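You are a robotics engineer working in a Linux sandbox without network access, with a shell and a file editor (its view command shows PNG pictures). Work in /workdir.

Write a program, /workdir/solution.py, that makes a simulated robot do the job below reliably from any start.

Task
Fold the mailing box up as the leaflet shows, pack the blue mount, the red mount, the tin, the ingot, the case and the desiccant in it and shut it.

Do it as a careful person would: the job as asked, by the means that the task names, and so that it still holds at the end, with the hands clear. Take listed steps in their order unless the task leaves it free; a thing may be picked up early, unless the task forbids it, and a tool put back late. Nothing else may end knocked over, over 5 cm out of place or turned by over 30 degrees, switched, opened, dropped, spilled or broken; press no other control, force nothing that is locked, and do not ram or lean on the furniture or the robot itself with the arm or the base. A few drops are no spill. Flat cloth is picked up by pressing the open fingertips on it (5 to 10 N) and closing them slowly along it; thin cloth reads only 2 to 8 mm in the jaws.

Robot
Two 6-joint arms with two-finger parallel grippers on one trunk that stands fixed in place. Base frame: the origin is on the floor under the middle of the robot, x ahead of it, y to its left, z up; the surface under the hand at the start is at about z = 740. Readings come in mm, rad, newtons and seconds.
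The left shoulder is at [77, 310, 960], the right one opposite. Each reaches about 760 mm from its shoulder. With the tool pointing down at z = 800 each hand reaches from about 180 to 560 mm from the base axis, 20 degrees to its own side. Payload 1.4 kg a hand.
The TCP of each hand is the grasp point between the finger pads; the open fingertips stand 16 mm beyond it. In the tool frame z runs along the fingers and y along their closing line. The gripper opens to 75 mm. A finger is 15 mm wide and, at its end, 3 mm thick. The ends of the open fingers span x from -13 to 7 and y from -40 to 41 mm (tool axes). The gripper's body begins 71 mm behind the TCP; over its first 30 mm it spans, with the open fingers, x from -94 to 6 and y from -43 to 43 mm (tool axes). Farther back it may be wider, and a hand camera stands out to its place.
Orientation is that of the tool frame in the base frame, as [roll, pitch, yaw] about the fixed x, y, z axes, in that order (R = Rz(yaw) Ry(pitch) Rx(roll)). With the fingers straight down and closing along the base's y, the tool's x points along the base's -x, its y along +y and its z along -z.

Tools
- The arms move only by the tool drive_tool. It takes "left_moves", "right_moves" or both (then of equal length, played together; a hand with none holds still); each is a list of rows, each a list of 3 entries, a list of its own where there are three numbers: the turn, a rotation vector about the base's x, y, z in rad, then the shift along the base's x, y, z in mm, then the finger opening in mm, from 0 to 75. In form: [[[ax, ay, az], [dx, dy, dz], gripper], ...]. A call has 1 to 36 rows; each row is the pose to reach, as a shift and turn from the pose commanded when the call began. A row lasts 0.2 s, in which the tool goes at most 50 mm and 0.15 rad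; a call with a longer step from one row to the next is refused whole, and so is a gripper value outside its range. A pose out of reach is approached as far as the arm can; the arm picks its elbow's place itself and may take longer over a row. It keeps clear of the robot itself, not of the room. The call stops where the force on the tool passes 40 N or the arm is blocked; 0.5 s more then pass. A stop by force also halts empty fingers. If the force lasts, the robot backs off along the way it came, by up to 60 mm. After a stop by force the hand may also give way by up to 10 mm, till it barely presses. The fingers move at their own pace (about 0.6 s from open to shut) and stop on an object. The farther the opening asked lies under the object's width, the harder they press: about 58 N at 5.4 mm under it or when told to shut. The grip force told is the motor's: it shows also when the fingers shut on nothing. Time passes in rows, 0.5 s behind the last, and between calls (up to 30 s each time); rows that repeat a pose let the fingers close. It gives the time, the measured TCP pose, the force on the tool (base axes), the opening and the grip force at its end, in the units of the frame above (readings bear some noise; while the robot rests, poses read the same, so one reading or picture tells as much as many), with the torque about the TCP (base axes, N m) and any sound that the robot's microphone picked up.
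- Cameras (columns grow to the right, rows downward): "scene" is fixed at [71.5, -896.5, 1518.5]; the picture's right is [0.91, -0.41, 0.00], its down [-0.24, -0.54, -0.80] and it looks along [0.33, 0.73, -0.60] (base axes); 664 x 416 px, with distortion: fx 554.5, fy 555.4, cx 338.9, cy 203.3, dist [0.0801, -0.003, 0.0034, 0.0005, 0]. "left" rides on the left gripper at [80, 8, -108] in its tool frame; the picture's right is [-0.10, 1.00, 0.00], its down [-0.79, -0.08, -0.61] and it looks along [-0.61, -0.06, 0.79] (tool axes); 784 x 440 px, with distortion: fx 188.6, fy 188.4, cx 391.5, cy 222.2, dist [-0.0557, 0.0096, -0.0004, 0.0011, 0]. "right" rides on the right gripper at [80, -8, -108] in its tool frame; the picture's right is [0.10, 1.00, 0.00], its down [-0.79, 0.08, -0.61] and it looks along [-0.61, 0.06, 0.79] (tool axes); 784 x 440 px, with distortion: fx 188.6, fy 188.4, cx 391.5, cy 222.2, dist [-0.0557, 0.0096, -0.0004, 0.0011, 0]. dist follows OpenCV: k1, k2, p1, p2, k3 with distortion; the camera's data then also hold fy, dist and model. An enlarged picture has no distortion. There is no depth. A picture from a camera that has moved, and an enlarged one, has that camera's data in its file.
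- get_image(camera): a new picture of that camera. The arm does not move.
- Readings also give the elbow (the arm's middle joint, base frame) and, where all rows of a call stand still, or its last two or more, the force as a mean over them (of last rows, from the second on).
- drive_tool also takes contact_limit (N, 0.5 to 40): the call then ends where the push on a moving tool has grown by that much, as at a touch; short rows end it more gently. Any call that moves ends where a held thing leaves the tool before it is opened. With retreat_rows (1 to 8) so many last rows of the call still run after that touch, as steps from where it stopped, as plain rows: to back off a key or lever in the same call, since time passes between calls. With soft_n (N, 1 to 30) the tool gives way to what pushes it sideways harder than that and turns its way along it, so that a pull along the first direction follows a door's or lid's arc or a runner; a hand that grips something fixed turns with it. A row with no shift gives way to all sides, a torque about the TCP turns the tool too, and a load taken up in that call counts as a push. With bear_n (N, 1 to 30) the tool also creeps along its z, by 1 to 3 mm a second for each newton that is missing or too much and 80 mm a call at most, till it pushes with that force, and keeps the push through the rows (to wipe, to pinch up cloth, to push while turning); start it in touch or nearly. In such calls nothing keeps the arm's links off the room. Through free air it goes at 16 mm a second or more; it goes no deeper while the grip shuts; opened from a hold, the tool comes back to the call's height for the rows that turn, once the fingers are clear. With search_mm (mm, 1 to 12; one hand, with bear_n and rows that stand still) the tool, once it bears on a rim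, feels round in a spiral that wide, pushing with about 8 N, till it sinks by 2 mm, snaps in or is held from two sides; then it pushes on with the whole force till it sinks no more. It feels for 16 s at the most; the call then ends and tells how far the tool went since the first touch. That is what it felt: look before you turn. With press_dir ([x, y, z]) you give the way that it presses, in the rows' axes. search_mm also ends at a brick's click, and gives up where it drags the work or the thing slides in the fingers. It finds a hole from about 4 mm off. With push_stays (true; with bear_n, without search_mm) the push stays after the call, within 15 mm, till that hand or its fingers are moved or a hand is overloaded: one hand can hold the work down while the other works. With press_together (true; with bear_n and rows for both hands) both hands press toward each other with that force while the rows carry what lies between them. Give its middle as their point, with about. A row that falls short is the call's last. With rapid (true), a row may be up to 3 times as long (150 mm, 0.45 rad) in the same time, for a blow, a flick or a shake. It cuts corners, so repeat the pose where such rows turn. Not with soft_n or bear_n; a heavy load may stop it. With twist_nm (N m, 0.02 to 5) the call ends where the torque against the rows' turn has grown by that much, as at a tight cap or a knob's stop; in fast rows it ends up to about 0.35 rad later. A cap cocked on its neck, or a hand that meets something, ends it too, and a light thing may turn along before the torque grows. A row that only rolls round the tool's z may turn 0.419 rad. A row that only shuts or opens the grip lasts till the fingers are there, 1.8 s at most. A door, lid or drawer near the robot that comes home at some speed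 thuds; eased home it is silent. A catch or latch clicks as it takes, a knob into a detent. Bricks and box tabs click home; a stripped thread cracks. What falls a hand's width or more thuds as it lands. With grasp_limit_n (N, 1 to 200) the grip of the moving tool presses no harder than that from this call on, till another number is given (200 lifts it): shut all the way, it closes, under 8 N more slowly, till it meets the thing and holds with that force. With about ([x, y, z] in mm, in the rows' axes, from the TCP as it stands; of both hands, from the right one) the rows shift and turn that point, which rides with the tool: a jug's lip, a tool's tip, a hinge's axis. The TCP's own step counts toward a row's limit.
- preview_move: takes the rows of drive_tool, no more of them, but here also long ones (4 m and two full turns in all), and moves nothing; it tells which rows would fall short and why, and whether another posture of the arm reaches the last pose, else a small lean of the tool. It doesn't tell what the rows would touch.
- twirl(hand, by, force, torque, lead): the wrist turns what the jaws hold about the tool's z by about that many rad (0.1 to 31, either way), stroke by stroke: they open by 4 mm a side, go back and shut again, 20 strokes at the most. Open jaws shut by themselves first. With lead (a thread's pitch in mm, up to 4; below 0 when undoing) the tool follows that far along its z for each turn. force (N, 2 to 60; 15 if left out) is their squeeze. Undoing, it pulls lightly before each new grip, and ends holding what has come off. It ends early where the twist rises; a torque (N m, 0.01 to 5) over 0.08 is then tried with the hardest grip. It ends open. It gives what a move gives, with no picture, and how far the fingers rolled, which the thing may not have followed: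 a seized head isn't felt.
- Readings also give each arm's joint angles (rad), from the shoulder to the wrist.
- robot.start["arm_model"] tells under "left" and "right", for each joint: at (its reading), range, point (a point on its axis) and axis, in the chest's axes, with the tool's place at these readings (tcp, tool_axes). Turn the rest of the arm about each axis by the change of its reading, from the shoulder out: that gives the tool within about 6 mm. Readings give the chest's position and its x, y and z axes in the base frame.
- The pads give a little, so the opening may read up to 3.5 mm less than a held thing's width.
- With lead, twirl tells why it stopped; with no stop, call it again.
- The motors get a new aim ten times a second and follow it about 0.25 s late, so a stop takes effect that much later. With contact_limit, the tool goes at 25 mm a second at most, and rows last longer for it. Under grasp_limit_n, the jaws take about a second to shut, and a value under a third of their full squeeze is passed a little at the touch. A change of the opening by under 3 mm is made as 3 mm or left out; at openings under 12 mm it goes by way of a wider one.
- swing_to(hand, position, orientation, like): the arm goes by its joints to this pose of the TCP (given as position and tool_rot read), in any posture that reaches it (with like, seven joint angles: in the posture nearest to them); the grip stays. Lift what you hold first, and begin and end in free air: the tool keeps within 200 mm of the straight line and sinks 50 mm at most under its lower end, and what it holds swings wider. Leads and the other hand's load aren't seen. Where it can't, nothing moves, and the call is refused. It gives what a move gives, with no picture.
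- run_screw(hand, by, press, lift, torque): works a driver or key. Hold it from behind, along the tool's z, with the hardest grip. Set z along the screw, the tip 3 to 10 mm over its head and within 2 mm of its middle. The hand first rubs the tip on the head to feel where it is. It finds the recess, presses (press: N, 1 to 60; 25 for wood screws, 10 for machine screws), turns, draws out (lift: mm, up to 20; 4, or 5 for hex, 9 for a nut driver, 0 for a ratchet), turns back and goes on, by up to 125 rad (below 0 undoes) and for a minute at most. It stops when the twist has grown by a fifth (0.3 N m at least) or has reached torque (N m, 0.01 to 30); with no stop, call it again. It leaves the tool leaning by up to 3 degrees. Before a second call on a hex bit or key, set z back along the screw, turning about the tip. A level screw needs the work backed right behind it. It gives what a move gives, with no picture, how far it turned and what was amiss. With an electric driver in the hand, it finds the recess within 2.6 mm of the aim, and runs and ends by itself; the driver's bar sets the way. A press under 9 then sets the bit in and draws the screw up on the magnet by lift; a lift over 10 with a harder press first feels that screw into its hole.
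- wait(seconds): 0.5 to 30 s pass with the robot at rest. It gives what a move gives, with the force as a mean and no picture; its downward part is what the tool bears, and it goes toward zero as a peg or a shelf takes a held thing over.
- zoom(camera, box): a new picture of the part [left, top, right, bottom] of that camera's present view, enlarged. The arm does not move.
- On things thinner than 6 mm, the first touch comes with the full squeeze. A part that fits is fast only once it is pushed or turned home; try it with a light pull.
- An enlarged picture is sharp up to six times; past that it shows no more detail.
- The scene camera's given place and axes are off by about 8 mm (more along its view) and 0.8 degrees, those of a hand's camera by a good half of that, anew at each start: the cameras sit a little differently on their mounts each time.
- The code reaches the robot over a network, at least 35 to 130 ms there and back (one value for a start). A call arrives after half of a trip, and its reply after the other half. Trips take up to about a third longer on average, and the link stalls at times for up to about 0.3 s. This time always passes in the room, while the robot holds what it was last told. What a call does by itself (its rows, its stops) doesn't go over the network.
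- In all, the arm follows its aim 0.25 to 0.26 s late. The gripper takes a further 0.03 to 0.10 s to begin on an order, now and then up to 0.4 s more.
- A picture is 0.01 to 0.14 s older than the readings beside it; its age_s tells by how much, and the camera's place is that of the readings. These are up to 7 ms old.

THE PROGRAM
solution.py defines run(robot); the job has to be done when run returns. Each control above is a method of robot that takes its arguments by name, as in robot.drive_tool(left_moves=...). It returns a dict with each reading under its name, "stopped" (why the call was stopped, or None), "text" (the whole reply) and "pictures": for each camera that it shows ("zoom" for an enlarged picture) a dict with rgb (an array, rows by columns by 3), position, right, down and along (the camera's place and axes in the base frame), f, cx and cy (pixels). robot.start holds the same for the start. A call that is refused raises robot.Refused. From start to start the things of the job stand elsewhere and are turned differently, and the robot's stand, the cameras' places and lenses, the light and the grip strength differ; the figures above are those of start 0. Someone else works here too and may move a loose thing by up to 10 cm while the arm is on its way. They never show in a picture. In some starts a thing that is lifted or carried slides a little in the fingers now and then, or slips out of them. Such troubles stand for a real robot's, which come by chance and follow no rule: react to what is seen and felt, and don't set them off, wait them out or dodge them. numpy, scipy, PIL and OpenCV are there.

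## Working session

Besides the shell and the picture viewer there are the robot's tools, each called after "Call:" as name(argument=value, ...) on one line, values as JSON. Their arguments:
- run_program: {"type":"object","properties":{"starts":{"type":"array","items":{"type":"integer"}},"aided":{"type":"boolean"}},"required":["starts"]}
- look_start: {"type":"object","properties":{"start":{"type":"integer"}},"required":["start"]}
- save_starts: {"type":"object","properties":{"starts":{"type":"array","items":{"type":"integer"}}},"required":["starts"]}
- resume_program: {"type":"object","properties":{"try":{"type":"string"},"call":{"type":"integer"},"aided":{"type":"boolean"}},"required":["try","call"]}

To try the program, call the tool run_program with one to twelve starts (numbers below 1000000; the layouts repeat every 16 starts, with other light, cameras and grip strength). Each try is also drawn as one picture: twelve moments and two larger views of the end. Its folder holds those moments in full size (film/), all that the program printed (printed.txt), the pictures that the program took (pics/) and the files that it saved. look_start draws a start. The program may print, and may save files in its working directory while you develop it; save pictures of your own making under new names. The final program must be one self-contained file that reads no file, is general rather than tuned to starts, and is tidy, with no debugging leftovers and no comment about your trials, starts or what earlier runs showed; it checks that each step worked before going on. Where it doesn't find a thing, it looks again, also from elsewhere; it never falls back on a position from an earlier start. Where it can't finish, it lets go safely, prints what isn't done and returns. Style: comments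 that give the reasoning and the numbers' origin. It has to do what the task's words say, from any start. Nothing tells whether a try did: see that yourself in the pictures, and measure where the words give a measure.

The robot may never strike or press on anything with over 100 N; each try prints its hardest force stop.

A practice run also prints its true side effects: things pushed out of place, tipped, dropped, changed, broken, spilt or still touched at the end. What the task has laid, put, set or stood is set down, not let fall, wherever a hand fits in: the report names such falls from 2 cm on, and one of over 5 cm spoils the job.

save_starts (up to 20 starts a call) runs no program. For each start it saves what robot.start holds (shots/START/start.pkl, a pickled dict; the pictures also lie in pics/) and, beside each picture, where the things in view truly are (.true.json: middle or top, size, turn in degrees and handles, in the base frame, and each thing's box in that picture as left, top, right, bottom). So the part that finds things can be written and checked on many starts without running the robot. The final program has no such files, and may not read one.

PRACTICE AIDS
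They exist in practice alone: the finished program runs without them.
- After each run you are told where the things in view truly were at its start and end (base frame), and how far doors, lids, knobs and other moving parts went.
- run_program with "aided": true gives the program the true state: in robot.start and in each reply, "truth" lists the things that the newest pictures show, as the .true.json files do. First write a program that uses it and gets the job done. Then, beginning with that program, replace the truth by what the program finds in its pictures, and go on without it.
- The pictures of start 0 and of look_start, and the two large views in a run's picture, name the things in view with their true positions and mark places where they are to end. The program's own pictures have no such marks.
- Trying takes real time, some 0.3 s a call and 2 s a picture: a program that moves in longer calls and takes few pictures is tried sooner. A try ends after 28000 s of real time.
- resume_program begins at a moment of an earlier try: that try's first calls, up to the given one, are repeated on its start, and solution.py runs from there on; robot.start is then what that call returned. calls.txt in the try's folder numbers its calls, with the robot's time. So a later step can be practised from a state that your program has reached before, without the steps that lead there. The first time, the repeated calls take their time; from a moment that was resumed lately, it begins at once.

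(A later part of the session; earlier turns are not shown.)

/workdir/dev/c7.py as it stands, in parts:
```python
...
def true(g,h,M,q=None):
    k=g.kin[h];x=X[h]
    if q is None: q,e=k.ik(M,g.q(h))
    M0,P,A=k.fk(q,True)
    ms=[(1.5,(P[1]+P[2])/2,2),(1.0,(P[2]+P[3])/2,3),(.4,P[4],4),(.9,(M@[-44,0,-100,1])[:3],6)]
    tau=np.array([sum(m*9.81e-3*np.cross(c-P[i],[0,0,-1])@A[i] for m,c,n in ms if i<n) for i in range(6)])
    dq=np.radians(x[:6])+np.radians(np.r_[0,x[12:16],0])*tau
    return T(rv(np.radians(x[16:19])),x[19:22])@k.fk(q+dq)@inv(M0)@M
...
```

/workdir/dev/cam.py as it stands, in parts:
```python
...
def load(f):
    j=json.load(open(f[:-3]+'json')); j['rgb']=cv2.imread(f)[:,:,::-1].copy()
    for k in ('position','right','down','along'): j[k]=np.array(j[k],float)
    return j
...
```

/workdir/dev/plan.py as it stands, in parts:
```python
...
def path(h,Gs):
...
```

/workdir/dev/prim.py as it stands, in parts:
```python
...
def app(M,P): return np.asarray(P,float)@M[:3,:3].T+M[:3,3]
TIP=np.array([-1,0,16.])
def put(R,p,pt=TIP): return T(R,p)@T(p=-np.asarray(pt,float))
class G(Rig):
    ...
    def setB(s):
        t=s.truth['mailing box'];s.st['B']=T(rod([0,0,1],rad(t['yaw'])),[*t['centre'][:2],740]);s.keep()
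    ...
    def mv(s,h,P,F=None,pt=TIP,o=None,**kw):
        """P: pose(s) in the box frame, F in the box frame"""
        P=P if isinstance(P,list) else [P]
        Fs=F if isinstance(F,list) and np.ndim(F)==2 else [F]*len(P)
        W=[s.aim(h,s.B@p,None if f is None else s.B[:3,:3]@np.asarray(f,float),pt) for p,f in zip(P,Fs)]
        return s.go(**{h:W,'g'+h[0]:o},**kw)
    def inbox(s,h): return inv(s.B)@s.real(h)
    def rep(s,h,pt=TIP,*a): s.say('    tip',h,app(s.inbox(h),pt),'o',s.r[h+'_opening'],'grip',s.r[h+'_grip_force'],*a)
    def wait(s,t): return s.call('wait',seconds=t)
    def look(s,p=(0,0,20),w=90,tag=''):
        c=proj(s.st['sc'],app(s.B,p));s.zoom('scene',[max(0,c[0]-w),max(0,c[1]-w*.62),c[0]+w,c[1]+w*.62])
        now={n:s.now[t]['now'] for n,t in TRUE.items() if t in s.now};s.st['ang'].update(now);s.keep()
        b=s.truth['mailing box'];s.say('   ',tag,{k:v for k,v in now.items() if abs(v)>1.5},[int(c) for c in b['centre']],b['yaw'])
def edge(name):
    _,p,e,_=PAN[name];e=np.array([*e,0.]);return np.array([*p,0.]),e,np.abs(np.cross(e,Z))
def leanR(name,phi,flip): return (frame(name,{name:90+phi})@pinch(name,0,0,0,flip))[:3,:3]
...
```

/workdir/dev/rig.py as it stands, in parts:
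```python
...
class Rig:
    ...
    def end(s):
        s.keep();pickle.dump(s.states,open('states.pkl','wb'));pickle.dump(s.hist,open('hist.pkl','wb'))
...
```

```bash
cd /workdir && cat dev/plan.py dev/cam.py dev/flat.py
```

```text
from rig import *
from scipy.spatial import cKDTree
S7=pickle.load(open('/workdir/shots/7/start.pkl','rb'));K={h:Kin(S7['arm_model'][h]) for h in H}
def boxpts(a,b,st=8):
    return np.stack(np.meshgrid(*[np.linspace(a[i],b[i],max(2,int((b[i]-a[i])/st)+1)) for i in range(3)]),-1).reshape(-1,3)
_c={}
def hand(o):
    if o in _c: return _c[o]
    f=[]
    for z in np.linspace(16,-71,14):
        w=np.interp(-z,[-16,-3,3,15,30,50,71],[3,6,8,12,18,26,28]);xl=np.interp(-z,[-16,5,35,62,71],[-7,-22,-45,-88,-88])
        for sg in (1,-1): f.append(boxpts([xl,0,z],[6,w,z])*[1,sg,1]+[0,sg*o/2,0])
    f+=[boxpts([-96,-44,-95],[8,44,-71],12),boxpts([72,-21,-135],[100,21,-100],12),boxpts([-20,-8,-125],[72,8,-112],12)]
    f.append(np.array([[-44+30*np.cos(a),30*np.sin(a),z] for a in np.linspace(0,6.28,14) for z in np.linspace(-95,-200,9)]))
    _c[o]=np.vstack(f);return _c[o]
def app(M,P): return P@M[:3,:3].T+M[:3,3]
def arm(h,M,q=None):
    if q is None:
        b=np.array([60,300 if h=='left' else -300]);q=np.array([-np.arctan2(M[1,3]-b[1],M[0,3]-b[0]),.8,1.3,1.,1.57,0])
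    q,e=K[h].ik(M,q,60);_,Q,A=K[h].fk(q,True)
    L=lambda a,b,n,r:np.c_[a+np.linspace(0,1,n)[:,None]*(b-a),np.full(n,r)]
    w=app(M,np.array([-44,0,-166.]))
    S=np.vstack([L(Q[1],Q[2],8,45),L(Q[2],Q[3],12,53),L(Q[3]-A[3]*30,Q[3]+A[3]*30,3,42),L(w-A[4]*30,w+A[4]*30,3,52)])
    mg=np.minimum(q-K[h].lim[:,0],K[h].lim[:,1]-q).min()
    return dict(q=q,e=e,S=S,M=M,mg=np.degrees(mg))
def clear(a,b,oa=0,ob=0):
    A,B=a['S'],b['S'];d=(np.linalg.norm(A[:,None,:3]-B[None,:,:3],axis=2)-A[:,None,3]-B[None,:,3]).min()
    ha,hb=cKDTree(app(a['M'],hand(oa))),cKDTree(app(b['M'],hand(ob)))
    d=min(d,(ha.query(B[:,:3])[0]-B[:,3]).min()+5,(hb.query(A[:,:3])[0]-A[:,3]).min()+5)
    return d,ha.query(hb.data)[0].min()-4
def ori(az,lean=0,lean_az=0):
    a=np.radians(az);l=np.radians(lean_az)
    return rod([-np.sin(l),np.cos(l),0],np.radians(lean))@tool([0,0,-1],[np.cos(a),np.sin(a),0])
def place(B,p,R,pt=(-1,0,16)): return B@T(R,p)@T(p=-np.array(pt,float))
from box import *
import cv2
def pdist(P,name,M):
    L=app(inv(M),P);poly=np.array(PAN[name][3],float);a=poly;b=np.roll(poly,-1,0);d=b-a
    w=L[:,None,:2]-a;t=np.clip((w*d).sum(2)/(d*d).sum(1),0,1);e=np.linalg.norm(w-t[...,None]*d,axis=2).min(1)
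    cr=(((a[:,1]>L[:,None,1])!=(b[:,1]>L[:,None,1]))&(L[:,None,0]<d[:,0]*(L[:,None,1]-a[:,1])/(d[:,1]+1e-9)+a[:,0])).sum(1)%2
    return np.hypot(np.where(cr,0,e),L[:,2]-1.5)-1.5
def room(a,o,B,ang,skip=(),far=False):
    P=hand(o)
    if far: P=P[P[:,2]<-20]
    P=app(a['M'],P);c={n:pdist(P,n,B@frame(n,ang)).min() for n in PAN if n not in skip}
    c['table']=min(P[:,2].min()-740,(a['S'][:,2]-a['S'][:,3]).min()-740)
    k=min(c,key=c.get);return c[k],k
def Bof(x,y,yaw=0): return T(rod([0,0,1],np.radians(yaw)),[x,y,740])
def path(h,Gs):
    q=None;out=[]
    for G in Gs:
        a=arm(h,G,q)
        if q is None and a['e']>1:
            for j6 in (-1.5,1.5):
                b=np.array([60,300 if h=='left' else -300]);a2=arm(h,G,np.array([-np.arctan2(G[1,3]-b[1],G[0,3]-b[0]),.8,1.3,1.,1.57,j6]))
                if a2['e']<a['e']: a=a2
        out.append(a);q=a['q']
        if a['e']>1: return None
    return out
def wristx(a): return min(app(a['M'],np.array([-44,0,-166.]))[0],app(a['M'],np.array([-44,0,-240.]))[0]+10,app(a['M'],np.array([88,0,-118.]))[0]+25)
import cv2,numpy as np,json
def load(f):
    j=json.load(open(f[:-3]+'json')); j['rgb']=cv2.imread(f)[:,:,::-1].copy()
    for k in ('position','right','down','along'): j[k]=np.array(j[k],float)
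    return j
def proj(p,P):
    R=np.array([p['right'],p['down'],p['along']]); q=(np.asarray(P,float)-p['position'])@R.T
    x=q[...,0]/q[...,2];y=q[...,1]/q[...,2]
    if 'dist' in p:
        k1,k2,p1,p2,k3=p['dist'];r2=x*x+y*y;s=1+r2*(k1+r2*(k2+r2*k3))
        x,y=x*s+2*p1*x*y+p2*(r2+2*x*x),y*s+p1*(r2+2*y*y)+2*p2*x*y
    return np.stack([p['cx']+p['f']*x,p['cy']+p.get('fy',p['f'])*y],-1)
from cam import *
from kin import *
from scipy.ndimage import map_coordinates
from scipy.optimize import least_squares
half=[(0,-184),(36,-184),(37,-187),(69,-187),(70,-184),(90.5,-184),(93,-141),(93,-134.7),(97.5,-134.7),None,(99.5,-140),(134,-140),(143,-119),(143,-83.3),(145,-83.3),(145,83.3),(143,83.3),(143,119),(134,140),(99.5,140),None,(95,139),(106,146),(121,164),(133,184),(133,275),(92.7,290),(92.7,297.6),(87.5,297.6),(76,337),(0,337)]
def samples(step=4):
    P=[];N=[];I=[]
    for sg in (1,-1):
        for i,(a,b) in enumerate(zip(half,half[1:])):
            if a is None or b is None: continue
            a=np.array(a,float);b=np.array(b,float);L=np.linalg.norm(b-a)
            if L<8: continue
            d=(b-a)/L
            for t in np.arange(3,L-2.9,step):
                p=a+d*t;P.append([sg*p[0],p[1],3]);N.append([sg*d[1],-d[0],0]);I.append(i)
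    return np.array(P),np.array(N),np.array(I)
def camT(p): return T(Rot.from_matrix(np.array([p['right'],p['down'],p['along']]).T).as_matrix(),p['position'])
def setT(p,C):
    q=dict(p);q['right'],q['down'],q['along']=C[:3,:3].T;q['position']=C[:3,3];return q
def app(M,P): return P@M[:3,:3].T+M[:3,3]
def fit(p,B,rs=(25,14,8,4,3)):
    P,N,I=samples();W=app(B,P);Wn=app(B,P+N);C=camT(p)
    im=cv2.GaussianBlur(p['rgb'].astype(np.float32),(0,0),.7);bl=im[...,2];dark=cv2.dilate(cv2.morphologyEx((im.max(2)<55).astype(np.uint8),cv2.MORPH_OPEN,np.ones((5,5))),np.ones((7,7)))
    for r in rs:
        q=setT(p,C);a=proj(q,W);tg=proj(q,W+np.cross([0,0,1],Wn-W))-a;n=np.c_[tg[:,1],-tg[:,0]];n/=np.linalg.norm(n,axis=1)[:,None];n*=np.sign(((proj(q,Wn)-a)*n).sum(1))[:,None]
        c=(W-C[:3,3])@C[:3,:3];ok=(c[:,2]>20)&(np.hypot(c[:,0],c[:,1])<2.2*c[:,2])&(a>5).all(1)&(a<np.array(bl.shape[::-1])-5).all(1)
        s=np.arange(-r-1,r+1.01,.25);X=a[:,None]+s[None,:,None]*n[:,None]
        v=map_coordinates(bl,[X[...,1],X[...,0]],order=1);d=map_coordinates(dark,[X[...,1],X[...,0]],order=0)
        gr=(v[:,:-8]-v[:,8:])*(d[:,4:-4]==0);k=gr.argmax(1);ok&=gr.max(1)>20
        tgt=a+s[4:-4][k][:,None]*n
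        def upd(x): return C@T(rv(x[:3]/200),x[3:])
        f=lambda x:((proj(setT(p,upd(x)),W[ok])-tgt[ok])*n[ok]).sum(1)
        o=least_squares(lambda x:np.r_[f(x),x*.02],np.zeros(6),loss='cauchy',f_scale=max(.4,r/6));res=f(o.x);C=upd(o.x)
    mmpp=1/np.abs(((proj(q,Wn)-a)*n).sum(1))
    return C,res,ok,I,mmpp
```

View /workdir/tmp/leaflet.png

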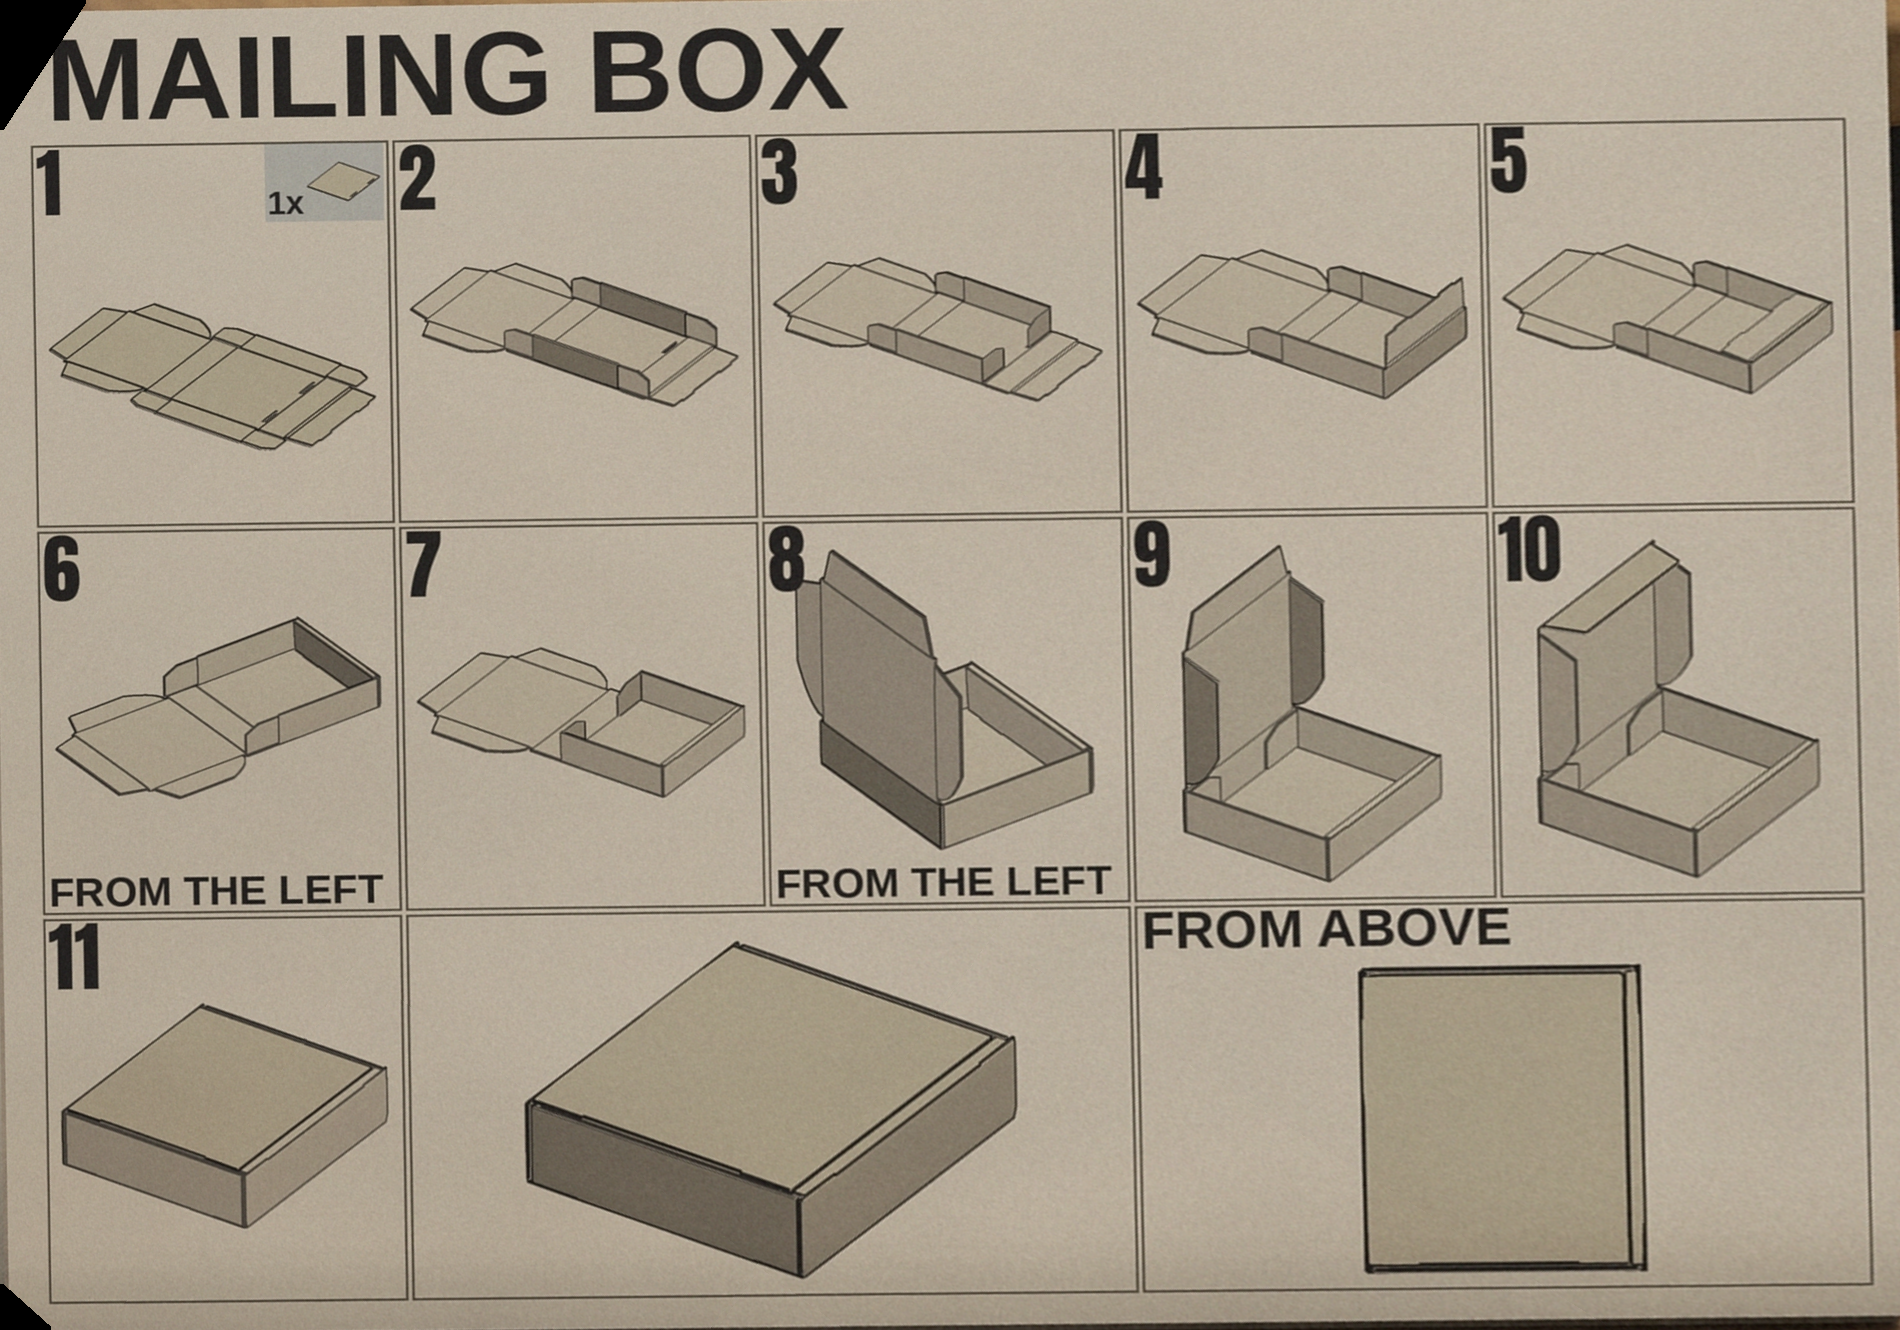

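```bash
cd /workdir && ls runs/025_start7 runs/025_start7/film && grep -v '] go' runs/025_start7/log.txt | tail -40 && cat dev/mont.py tmp/top.py && ls shots/7 shots/7/pics tmp
```

```text
runs/025_start7:
calls.txt
film
film.png
hist.pkl
log.txt
pics
printed.txt
solution.py
states.pkl

runs/025_start7/film:
00_0s.png
01_5s.png
02_19s.png
03_24s.png
04_29s.png
05_36s.png
06_48s.png
07_53s.png
08_61s.png
09_67s.png
10_78s.png
11_80s.png
[8]      {} [385, 181, 741] -3.0
[15]      {} [370, 187, 741] -3.0
[18]     tip left [77.  19.5  4.7] o 74.3 grip 0.0
[19]     tip left [77.  19.5  4.4] o 74.5 grip 0.0 [151.4  20.4   0.6]
[20]     tip left [82.2 19.6  2.9] o 69.0 grip 0.1 [151.2  20.2   0.3]
[21]     tip left [83.3 19.3  2.8] o 66.0 grip 0.3 [149.2  19.9   0.6]
[22]     tip left [83.5 18.8  3.2] o 63.2 grip 0.1 [146.7  19.4   0.9]
[23]     tip left [83.9 19.1  2.9] o 61.4 grip 5.9 [145.3  19.5   0.8]
[24]     tip left [85.8 18.9  3.1] o 58.7 grip 7.2 [144.5  19.3   1.7]
[25]     tip left [88.4 18.8  3. ] o 55.1 grip 7.6 [143.5  19.    2.2]
[26]     tip left [89.9 18.5  3.1] o 52.9 grip 9.9 [142.8  18.7   2.6]
[27]     tip left [86.8 19.   3.8] o 51.9 grip 4.6
[29]      want 20 {'far side': 24.2} [369, 187, 741] -4.0
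[31]     released {'far side': 8.1} [369, 187, 741] -4.0
[32]     tip left [89.5 20.1  2.9] o 62.7 grip 0.0
[33]     tip left [89.9 19.2  2.9] o 59.8 grip 0.0 [149.7  18.8   2.3]
[34]     tip left [90.  19.3  2.9] o 56.8 grip 0.1 [146.8  19.    2.2]
[35]     tip left [90.1 19.2  3. ] o 53.7 grip 0.0 [143.8  18.9   2.2]
[36]     tip left [89.9 19.1  2.8] o 52.5 grip 8.9 [142.4  18.7   2.2]
[37]     tip left [91.5 18.5  3.1] o 50.3 grip 9.7 [141.8  18.1   2.9]
[38]     tip left [93.8 18.1  3.1] o 46.8 grip 7.9 [140.6  17.7   3.3]
[39]     tip left [95.7 17.9  3.4] o 44.4 grip 14.2 [140.1  17.4   4. ]
[40]     tip left [84.7 18.7  2.7] o 43.7 grip 10.4
[42]      want 32 {'far side': 45.0} [364, 186, 741] -4.0
[44]     released {'far side': 21.1} [364, 186, 741] -4.0
[45]     tip left [91.5 18.6  3.2] o 53.6 grip 0.1
[46]     tip left [92.1 18.5  3.2] o 50.7 grip 0.0 [142.8  17.9   2.7]
[47]     tip left [92.2 18.   3.3] o 47.6 grip 0.1 [139.8  17.3   3.1]
[48]     tip left [92.6 17.6  3.3] o 44.5 grip 0.0 [137.1  16.9   3.1]
[49]     tip left [92.7 17.2  3.4] o 43.5 grip 11.3 [136.2  16.5   3.1]
[50]     tip left [94.1 16.7  4.4] o 41.1 grip 13.6 [135.2  16.1   4.4]
[51]     tip left [96.1 16.4  5.3] o 38.8 grip 16.7 [134.9  15.9   5.7]
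[52]     tip left [93.5 18.2 19.1] o 35.5 grip 0.0
[54]      want 45 {'far side': 35.3} [364, 185, 741] -3.0
[56]     released {'far side': 35.3} [363, 186, 741] -3.0
[58]      {'far side': 35.2} [346, 191, 741] -5.0
import cv2,numpy as np,glob,sys
run,pat,cols,w=sys.argv[1],sys.argv[2],int(sys.argv[3]),int(sys.argv[4])
f=sorted(glob.glob(f'/workdir/runs/{run}*/{pat}'))
if len(sys.argv)>5: f=eval('f['+sys.argv[5]+']') if ':' in sys.argv[5] else [f[int(i)] for i in sys.argv[5].split(',')]
h=int(w*.62);ims=[]
for n in f:
    im=cv2.imread(n);s=min(w/im.shape[1],h/im.shape[0]);im=cv2.resize(im,None,fx=s,fy=s,interpolation=cv2.INTER_AREA if s<1 else cv2.INTER_CUBIC)
    o=np.zeros((h,w,3),np.uint8);o[:im.shape[0],:im.shape[1]]=im[:h,:w];cv2.putText(o,n.split('/')[-1][:-4],(4,16),0,.55,(0,255,255),2);ims.append(o)
while len(ims)%cols: ims.append(ims[0]*0)
cv2.imwrite('/workdir/tmp/m0.png',np.vstack([np.hstack(ims[i:i+cols]) for i in range(0,len(ims),cols)]))
import sys;sys.path.insert(0,'dev')
from cam import *
ims=[]
for i in range(16):
    p=load(f'shots/{i}/pics/000_scene.png')
    yy,xx=np.meshgrid(np.arange(850,-500,-3.),np.arange(1000,0,-3.))
    P=np.stack([xx,yy,0*xx+740],-1)
    m=proj(p,P).astype(np.float32)
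    im=cv2.remap(p['rgb'][:,:,::-1],m[...,0],m[...,1],cv2.INTER_CUBIC)
    for y in (300,-300):
        cv2.circle(im,(int((850-y)/3),int((1000-60)/3)),int(500/3),(255,255,0),1)
    for x in range(200,800,200): cv2.line(im,(0,int((1000-x)/3)),(20,int((1000-x)/3)),(0,255,255),1)
    cv2.line(im,(283,0),(283,333),(0,255,255),1)
    cv2.putText(im,str(i),(5,25),0,.8,(0,0,255),2)
    ims.append(im)
cv2.imwrite('tmp/m0.png',np.vstack([np.hstack(ims[i:i+4]) for i in range(0,16,4)]))
shots/7:
pics
start.pkl

shots/7/pics:
000_left.json
000_left.png
000_left.true.json
000_right.json
000_right.png
000_right.true.json
000_scene.json
000_scene.png
000_scene.true.json

tmp:
cal.py
cal2.py
cal7.pkl
cal7_left.pkl
cal7_right.pkl
carve.py
coll.py
coll2.py
coll3.py
geo.py
leaf.py
leaflet.png
m0.png
m1.png
reach.py
rect.py
s1.py
s2.py
stiff.py
top.py
```

```bash
cd /workdir && python3 -c "
import cv2,numpy as np,glob
ims=[cv2.imread(glob.glob(f'shots/{i}/pics/*scene.png')[0]) for i in range(16)]
ims=[cv2.resize(i,(498,312)) for i in ims]
for i,m in enumerate(ims): cv2.putText(m,str(i),(5,25),0,.8,(0,0,255),2)
cv2.imwrite('tmp/m0.png',np.vstack([np.hstack(ims[i*4:i*4+4]) for i in range(4)]))"
```

```text
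(no output)
```

View /workdir/tmp/m0.png

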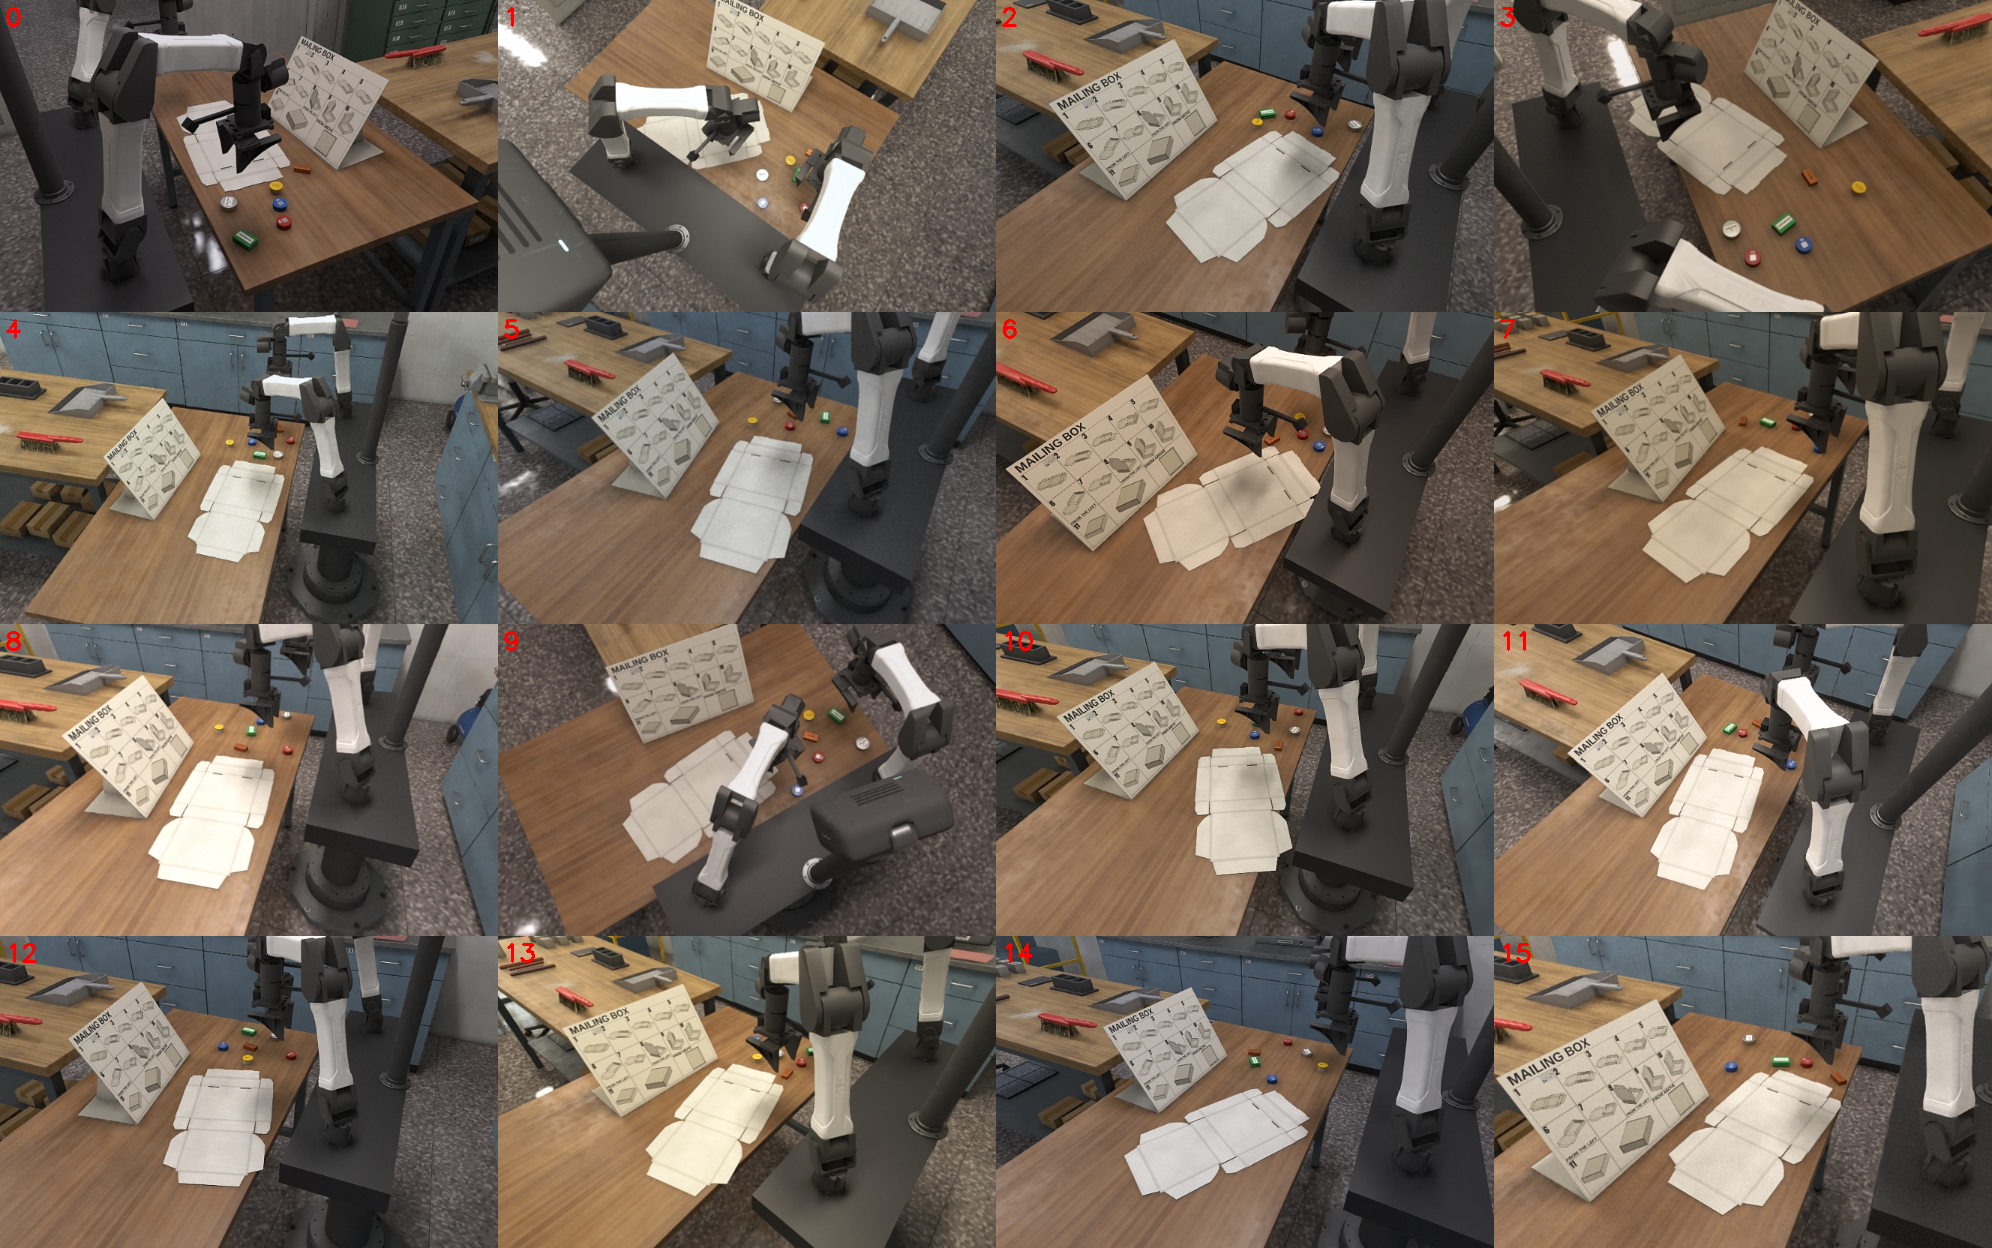

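```bash
cd /workdir && head -5 runs/025_start7/calls.txt | cut -c1-300; python3 - <<'E'
import pickle,glob,sys
sys.path.insert(0,'dev')
for f in sorted(glob.glob('runs/*/hist.pkl')):
    h=pickle.load(open(f,'rb'));ks={}
    for e in h:
        for k,v in e[2].items():
            if k not in('left_moves','right_moves','camera','box','seconds'): ks.setdefault(k,set()).add(str(v))
    print(f[5:8],len(h),ks)
E
cat runs/025_start7/printed.txt | head -20; python3 -c "
import json;print(json.dumps(json.load(open('shots/7/pics/000_scene.true.json')))[:2500])"
```

```text
1 1.1 s drive_tool
2 3.1 s drive_tool
3 4.4 s drive_tool
4 5.2 s drive_tool
5 11.6 s drive_tool
005 63 {}
006 26 {}
007 26 {}
008 20 {}
009 18 {}
010 21 {}
011 22 {}
012 11 {'grasp_limit_n': {'6'}}
013 162 {}
014 30 {}
015 31 {}
016 28 {}
017 27 {}
018 23 {}
019 37 {}
020 41 {}
021 17 {}
022 23 {}
023 36 {}
024 40 {}
025 58 {}
{"time_s": 0.0, "things": [{"name": "mailing box", "centre": [468.0, 92.0, 741.0], "size": [193.0, 173.0, 3.0], "yaw": -3.0, "tilt": 0, "foot_top_z": [740.0, 743.0], "box": [284, 198, 400, 276]}, {"name": "blue mount", "centre": [373.0, -186.0, 749.0], "size": [40.0, 40.0, 18.0], "yaw": -61.0, "tilt": 0, "foot_top_z": [740.0, 758.0], "box": [426, 177, 439, 190]}, {"name": "mailing box inside", "top": [468.0, 94.0, 743.0], "size": [166.0, 136.0], "yaw": -3.0}, {"name": "red mount", "centre": [502.0, -272.0, 749.0], "size": [40.0, 40.0, 18.0], "yaw": -158.0, "tilt": 0, "foot_top_z": [740.0, 758.0], "box": [396, 149, 409, 159]}, {"name": "tin", "centre": [481.0, -377.0, 750.0], "size": [48.0, 48.0, 20.0], "yaw": 49.0, "tilt": 0, "foot_top_z": [740.0, 760.0], "box": [419, 134, 425, 143]}, {"name": "ingot", "centre": [696.0, -197.0, 748.0], "size": [50.0, 28.0, 17.0], "yaw": -62.0, "tilt":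 0, "foot_top_z": [740.0, 757.0], "box": [326, 139, 338, 152]}, {"name": "case", "centre": [607.0, -236.0, 749.0], "size": [56.0, 36.0, 19.0], "yaw": 175.0, "tilt": 0, "foot_top_z": [740.0, 759.0], "box": [353, 140, 377, 156]}, {"name": "desiccant", "centre": [401.0, -302.0, 751.0], "size": [38.0, 38.0, 22.0], "yaw": 25.0, "tilt": 0, "foot_top_z": [740.0, 762.0]}, {"name": "mailing box left front ear", "centre": [342.0, -14.0, 741.0], "handles": [[351.0, -37.0, 741.0]], "moves": "turns", "axis": [-1.0, 0.05, 0.0], "pivot": [343.0, 16.0, 741.0], "now": -0.0, "shut_open": [90.0, 0.0], "box": [400, 215, 426, 237]}, {"name": "mailing box left side", "centre": [348.0, 99.0, 741.0], "moves": "turns", "axis": [0.05, 1.0, 0.0], "pivot": [372.0, 97.0, 741.0], "now": 0.0, "shut_open": [90.0, 0.0], "box": [356, 228, 418, 285]}, {"name": "mailing box left back ear", "centre": [354.0, 209.0, 741.0], "handles": [[364.0, 229.0, 741.0]], "moves": "turns", "axis": [1.0, -0.05, 0.0], "pivot": [351.0, 182.0, 741.0], "now": 0.0, "shut_open": [90.0, 0.0], "box": [341, 274, 375, 300]}, {"name": "mailing box front wall", "centre": [463.0, -18.0, 741.0], "moves": "turns", "axis": [-1.0, 0.05, 0.0], "pivot": [464.0, 6.0, 741.0], "now": -0.0, "shut_open": [90.0, 0.0], "box": [332, 188, 410, 228]}, {"name": "mailing box wall top", "centre": [461.0, -45.0, 741.0], "moves": "turns", "axis": [-1.0, 0.05, 0.0], "pivot": [461.0, -42.0, 741.0], "now": -0.0, "shut_open": [90.0, 0.0], "box": [345, 187, 410, 216]}, {"name": "mailing box inner wall", "centre": [460.0, -72.0, 741.0], "handles": [[459.0, -88.0, 741
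```

```bash
cd /workdir && grep '] go' runs/012_start7/log.txt | cut -c1-220 | tail -8; grep -v '] go' runs/012_start7/log.txt | tail; cat > dev/exp.py <<'E'
from prim import *
def run(robot):
    g=G(robot,('025',15));g.look();g.setB()
    try: main(g)
    except Short: pass
    finally: g.end()
def main(g):
    h='left';name='far side';flip=-1;along=20;P=16;d=14;L=48.5
    p,e,t=edge(name);R0=leanR(name,-4,flip);sg=np.sign(R0[:,1]@e)
    inner=lambda o:TIP+[0,-sg*o/2,0]
    piv=p+t*along-e*d+[0,0,3];o=69
    g.mv(h,put(R0,piv+[0,0,25],inner(o)),o=o)
    g.mv(h,put(R0,piv,inner(o)),F=[0,0,-2],pt=inner(o),mm=12)
    g.mv(h,put(R0,piv,inner(o)),F=[0,0,-P],pt=inner(o),mm=10,rad=.03);g.rep(h,inner(o))
    o=d+L-1
    r=g.mv(h,put(R0,piv,inner(o)),F=[0,0,-P],pt=inner(o),o=0,hold=6,grasp_limit_n=6);w=r[h+'_opening'];g.rep(h,inner(w),app(g.inbox(h),inner(-w)))
    for phi in (4,12,20,28,36):
        r=g.mv(h,put(leanR(name,phi,flip),piv,inner(w)),F=[0,0,-P],pt=inner(w),mm=10,rad=.04);w=r[h+'_opening'];g.rep(h,inner(w),app(g.inbox(h),inner(-w)))
        g.look(p+e*24,60,f'{phi}')
E
```

```text
[5] go l at[358.4 129.6 756.4] err[29.6 -6.6 26.1] [-0.3 -6.8 -0.6] F[0.2, -0.3, 15.3] o67.3 
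[8] go l at[374.6 127.3 770.8] err[-4.1  6.1 35.4] [2.6 0.4 0.4] F[-7.3, 4.6, 13.8] o51.3 
[12] go l at[356.8 129.3 779.4] err[-11.1   1.5  10.7] [1.  2.8 0.3] F[-0.4, -0.6, 3.1] o74.5 
[8] grip 0.0 51.3
[8]     tip [-78.2  28.    3.4] F [ -0.5   0.1 -12.9]
[9]     {} [466.0, 92.0, 741.0] -3.0
[10] grip 0.1 7.8
[10]     tip [-88.5  26.5   4. ] F [ -2.1  -0.1 -10.3]
[11]     {} [456.0, 90.0, 741.0] -4.0
[12] grip 0.1 74.5
[12]     tip [-87.6  29.4   4.7] F [ 1.4  0.4 -3. ]
[13]     {} [458.0, 92.0, 741.0] -4.0
[15]     {} [458.0, 92.0, 741.0] -4.0
```

Call:
resume_program(try="025_start7", call=15, aided=true)

```text
start 7: the program ran to its end; ended at 35 s after 15 calls; force stops 0; side effects: rt box is still touched; picture: runs/026_start7/film.png
truly, at the start (base frame, mm): mailing box middle [468.0, 92.0, 741.0], turned -3.0 degrees; blue mount middle [373.0, -186.0, 749.0], turned -61.0 degrees; mailing box inside top [468.0, 94.0, 743.0], turned -3.0 degrees; red mount middle [502.0, -272.0, 749.0], turned -158.0 degrees; tin middle [481.0, -377.0, 750.0], turned 49.0 degrees; ingot middle [696.0, -197.0, 748.0], turned -62.0 degrees; case middle [607.0, -236.0, 749.0], turned 175.0 degrees; desiccant middle [401.0, -302.0, 751.0], turned 25.0 degrees; mailing box left front ear middle [342.0, -14.0, 741.0], turned to -0.0 degrees (shut 90.0, open 0.0); mailing box left side middle [348.0, 99.0, 741.0], turned to 0.0 degrees (shut 90.0, open 0.0); mailing box left back ear middle [354.0, 209.0, 741.0], turned to 0.0 degrees (shut 90.0, open 0.0); mailing box front wall middle [463.0, -18.0, 741.0], turned to -0.0 degrees (shut 90.0, open 0.0); mailing box wall top middle [461.0, -45.0, 741.0], turned to -0.0 degrees (shut 90.0, open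 0.0); mailing box inner wall middle [460.0, -72.0, 741.0], turned to 0.0 degrees (shut 90.0, open 0.0); mailing box back wall middle [474.0, 203.0, 741.0], turned to -0.0 degrees (shut 90.0, open 0.0); mailing box left lid wing middle [369.0, 317.0, 741.0], turned to 0.0 degrees (shut 90.0, open 0.0)
truly, at the end (base frame, mm): mailing box middle [376.0, 186.0, 741.0], turned -3.0 degrees; blue mount middle [373.0, -186.0, 749.0], turned -61.0 degrees; mailing box inside top [376.0, 187.0, 743.0], turned -3.0 degrees; red mount middle [502.0, -272.0, 749.0], turned -158.0 degrees; tin middle [481.0, -377.0, 750.0], turned 49.0 degrees; ingot middle [696.0, -197.0, 748.0], turned -62.0 degrees; case middle [607.0, -236.0, 749.0], turned 175.0 degrees; desiccant middle [401.0, -302.0, 751.0], turned 25.0 degrees; mailing box right side middle [496.0, 180.0, 742.0], turned to 0.1 degrees (shut 90.0, open 0.0); mailing box right back ear middle [501.0, 290.0, 742.0], turned to 0.2 degrees (shut 90.0, open 0.0); mailing box back wall middle [381.0, 296.0, 741.0], turned to 0.0 degrees (shut 90.0, open 0.0); mailing box right front ear middle [490.0, 67.0, 742.0], turned to 0.0 degrees (shut 90.0, open 0.0); mailing box front wall middle [370.0, 75.0, 742.0], turned to 0.1 degrees (shut 90.0, open 0.0); mailing box wall top middle [369.0, 48.0, 742.0], turned to 0.0 degrees (shut 90.0, open 0.0); mailing box right lid wing middle [497.0, 399.0, 742.0], turned to 0.0 degrees (shut 90.0, open 0.0); mailing box left side middle [255.0, 192.0, 742.0], turned to 0.1 degrees (shut 90.0, open 0.0)
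truly, parts that move: mailing box left front ear turns from 90 (shut) to 0 (open) degrees: -0 at the start, -0 to -0 on the way, 0 at the end; mailing box left side turns from 90 (shut) to 0 (open) degrees: 0 at the start, 0 to 0.1 on the way, 0.1 at the end; mailing box left back ear turns from 90 (shut) to 0 (open) degrees: 0 at the start, 0 to 0.1 on the way, 0.1 at the end; mailing box front wall turns from 90 (shut) to 0 (open) degrees: -0 at the start, -0 to 0.1 on the way, 0.1 at the end; mailing box wall top turns from 90 (shut) to 0 (open) degrees: -0 at the start, -0 to -0 on the way, 0 at the end; mailing box inner wall turns from 90 (shut) to 0 (open) degrees: 0 at the start, 0 to 0 on the way, -0 at the end; mailing box back wall turns from 90 (shut) to 0 (open) degrees: -0 at the start, -0 to 0.1 on the way, 0 at the end; mailing box left lid wing turns from 90 (shut) to 0 (open) degrees: 0 at the start, 0 to 0.1 on the way, 0.1 at the end
```

```bash
cd /workdir && grep -v '] go' runs/026_start7/log.txt
```

```text
[16]      {} [370, 187, 741] -3.0
[19]     tip left [83.1 20.9  4.7] o 68.3 grip 0.0
[20]     tip left [91.4 19.9  2.9] o 56.6 grip 3.4 [147.9  20.4   0.6]
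[21]     tip left [92.1 20.7  3.5] o 40.0 grip 0.2 [132.   20.9   6.6]
[22]     4 {} [373, 187, 741] -3.0
[23]     tip left [92.6 19.7  3.7] o 18.2 grip 0.1 [110.4  19.7   7.5]
[24]     12 {} [375, 186, 741] -3.0
[25]     tip left [92.6 20.9  4. ] o 0.0 grip 0.0 [92.6 20.9  4. ]
[26]     20 {} [377, 186, 741] -3.0
[27]     tip left [89.1 20.5  2.2] o 0.0 grip 0.0 [89.1 20.5  2.2]
[28]     28 {} [377, 186, 741] -3.0
[29]     tip left [86.3 20.3  1.5] o 0.0 grip 0.1 [86.3 20.3  1.5]
[30]     36 {} [376, 186, 741] -3.0
```

```bash
cd /workdir && cat > dev/exp.py <<'E'
from prim import *
def run(robot):
    g=G(robot,('026',19))
    try: main(g)
    except Short: pass
    finally: g.end()
def main(g):
    h='left';name='far side';flip=-1;along=20;P=16;d=14;L=48.5
    p,e,t=edge(name);R0=leanR(name,-4,flip);sg=np.sign(R0[:,1]@e)
    inner=lambda o:TIP+[0,-sg*o/2,0]
    piv=p+t*along-e*d+[0,0,3]
    o=d+L-8
    for k in range(3):
        r=g.mv(h,put(R0,piv,inner(o)),F=[0,0,-P],pt=inner(o),o=0,hold=4,grasp_limit_n=6);w=r[h+'_opening'];g.rep(h,inner(w),app(g.inbox(h),inner(-w)))
    for phi in (0,4,8,12,20,28,36):
        r=g.mv(h,put(leanR(name,phi,flip),piv,inner(w)),F=[0,0,-P],pt=inner(w),mm=10,rad=.02);w=r[h+'_opening'];g.rep(h,inner(w),app(g.inbox(h),inner(-w)))
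        g.look(p+e*24,60,f'{phi}')
E
```

```text
(no output)
```

Call:
resume_program(try="026_start7", call=19, aided=true)

```text
start 7: the program ran to its end; ended at 44 s after 17 calls; force stops 0; side effects: none; picture: runs/027_start7/film.png
truly, at the start (base frame, mm): mailing box middle [468.0, 92.0, 741.0], turned -3.0 degrees; blue mount middle [373.0, -186.0, 749.0], turned -61.0 degrees; mailing box inside top [468.0, 94.0, 743.0], turned -3.0 degrees; red mount middle [502.0, -272.0, 749.0], turned -158.0 degrees; tin middle [481.0, -377.0, 750.0], turned 49.0 degrees; ingot middle [696.0, -197.0, 748.0], turned -62.0 degrees; case middle [607.0, -236.0, 749.0], turned 175.0 degrees; desiccant middle [401.0, -302.0, 751.0], turned 25.0 degrees; mailing box left front ear middle [342.0, -14.0, 741.0], turned to -0.0 degrees (shut 90.0, open 0.0); mailing box left side middle [348.0, 99.0, 741.0], turned to 0.0 degrees (shut 90.0, open 0.0); mailing box left back ear middle [354.0, 209.0, 741.0], turned to 0.0 degrees (shut 90.0, open 0.0); mailing box front wall middle [463.0, -18.0, 741.0], turned to -0.0 degrees (shut 90.0, open 0.0); mailing box wall top middle [461.0, -45.0, 741.0], turned to -0.0 degrees (shut 90.0, open 0.0); mailing box inner wall middle [460.0, -72.0, 741.0], turned to 0.0 degrees (shut 90.0, open 0.0); mailing box back wall middle [474.0, 203.0, 741.0], turned to -0.0 degrees (shut 90.0, open 0.0); mailing box left lid wing middle [369.0, 317.0, 741.0], turned to 0.0 degrees (shut 90.0, open 0.0)
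truly, at the end (base frame, mm): mailing box middle [376.0, 185.0, 741.0], turned -3.0 degrees; blue mount middle [373.0, -186.0, 749.0], turned -61.0 degrees; mailing box inside top [376.0, 187.0, 743.0], turned -3.0 degrees; red mount middle [502.0, -272.0, 749.0], turned -158.0 degrees; tin middle [481.0, -377.0, 750.0], turned 49.0 degrees; ingot middle [696.0, -197.0, 748.0], turned -62.0 degrees; case middle [607.0, -236.0, 749.0], turned 175.0 degrees; desiccant middle [401.0, -302.0, 751.0], turned 25.0 degrees; mailing box right side middle [496.0, 179.0, 742.0], turned to 0.1 degrees (shut 90.0, open 0.0); mailing box right back ear middle [502.0, 289.0, 742.0], turned to 0.3 degrees (shut 90.0, open 0.0); mailing box back wall middle [381.0, 296.0, 742.0], turned to 0.0 degrees (shut 90.0, open 0.0); mailing box right front ear middle [490.0, 67.0, 742.0], turned to -0.0 degrees (shut 90.0, open 0.0); mailing box front wall middle [370.0, 75.0, 742.0], turned to 0.1 degrees (shut 90.0, open 0.0); mailing box wall top middle [369.0, 47.0, 742.0], turned to -0.0 degrees (shut 90.0, open 0.0); mailing box right lid wing middle [497.0, 399.0, 742.0], turned to 0.0 degrees (shut 90.0, open 0.0); mailing box inner wall middle [367.0, 21.0, 742.0], turned to -0.0 degrees (shut 90.0, open 0.0)
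truly, parts that move: mailing box left front ear turns from 90 (shut) to 0 (open) degrees: -0 at the start, -0 to -0 on the way, -0 at the end; mailing box left side turns from 90 (shut) to 0 (open) degrees: 0 at the start, 0 to 0.1 on the way, 0.1 at the end; mailing box left back ear turns from 90 (shut) to 0 (open) degrees: 0 at the start, 0 to 0.1 on the way, 0.1 at the end; mailing box front wall turns from 90 (shut) to 0 (open) degrees: -0 at the start, -0 to 0.3 on the way, 0.1 at the end; mailing box wall top turns from 90 (shut) to 0 (open) degrees: -0 at the start, -0 to -0 on the way, -0 at the end; mailing box inner wall turns from 90 (shut) to 0 (open) degrees: 0 at the start, 0 to 0 on the way, -0 at the end; mailing box back wall turns from 90 (shut) to 0 (open) degrees: -0 at the start, -0 to 0.1 on the way, 0 at the end; mailing box left lid wing turns from 90 (shut) to 0 (open) degrees: 0 at the start, 0 to 0 on the way, 0 at the end
```

```bash
cd /workdir && grep -v '] go' runs/027_start7/log.txt
```

```text
[20]     tip left [91.6 19.5  3. ] o 52.5 grip 7.5 [144.1  19.7   1.1]
[21]     tip left [91.4 19.3  2.8] o 52.5 grip 7.2 [143.8  19.4   0.9]
[22]     tip left [91.4 19.3  2.8] o 52.5 grip 7.3 [143.8  19.4   0.9]
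[23]     tip left [90.9 18.7  2.9] o 52.4 grip 6.3 [143.3  18.8   4.2]
[24]     0 {'far side': 4.8} [370, 187, 741] -3.0
[25]     tip left [90.4 19.   3.3] o 52.2 grip 5.5 [142.4  19.2   8. ]
[26]     4 {'far side': 9.1} [370, 187, 741] -3.0
[27]     tip left [89.8 18.9  3.6] o 52.0 grip 5.0 [141.2  19.   11.9]
[28]     8 {'far side': 13.3} [370, 187, 741] -3.0
[29]     tip left [97.4 19.6  4. ] o 1.4 grip 0.1 [98.7 19.6  4.3]
[30]     12 {} [378, 186, 741] -3.0
[31]     tip left [93.8 19.6  3.3] o 0.0 grip 40.9 [93.8 19.6  3.3]
[32]     20 {} [378, 186, 741] -3.0
[33]     tip left [93.  19.8  2.8] o 0.0 grip 42.0 [93.  19.8  2.8]
[34]     28 {} [378, 186, 741] -3.0
[35]     tip left [102.5  21.3  13. ] o 0.0 grip 41.7 [102.5  21.3  13. ]
[36]     36 {} [376, 185, 741] -3.0
```

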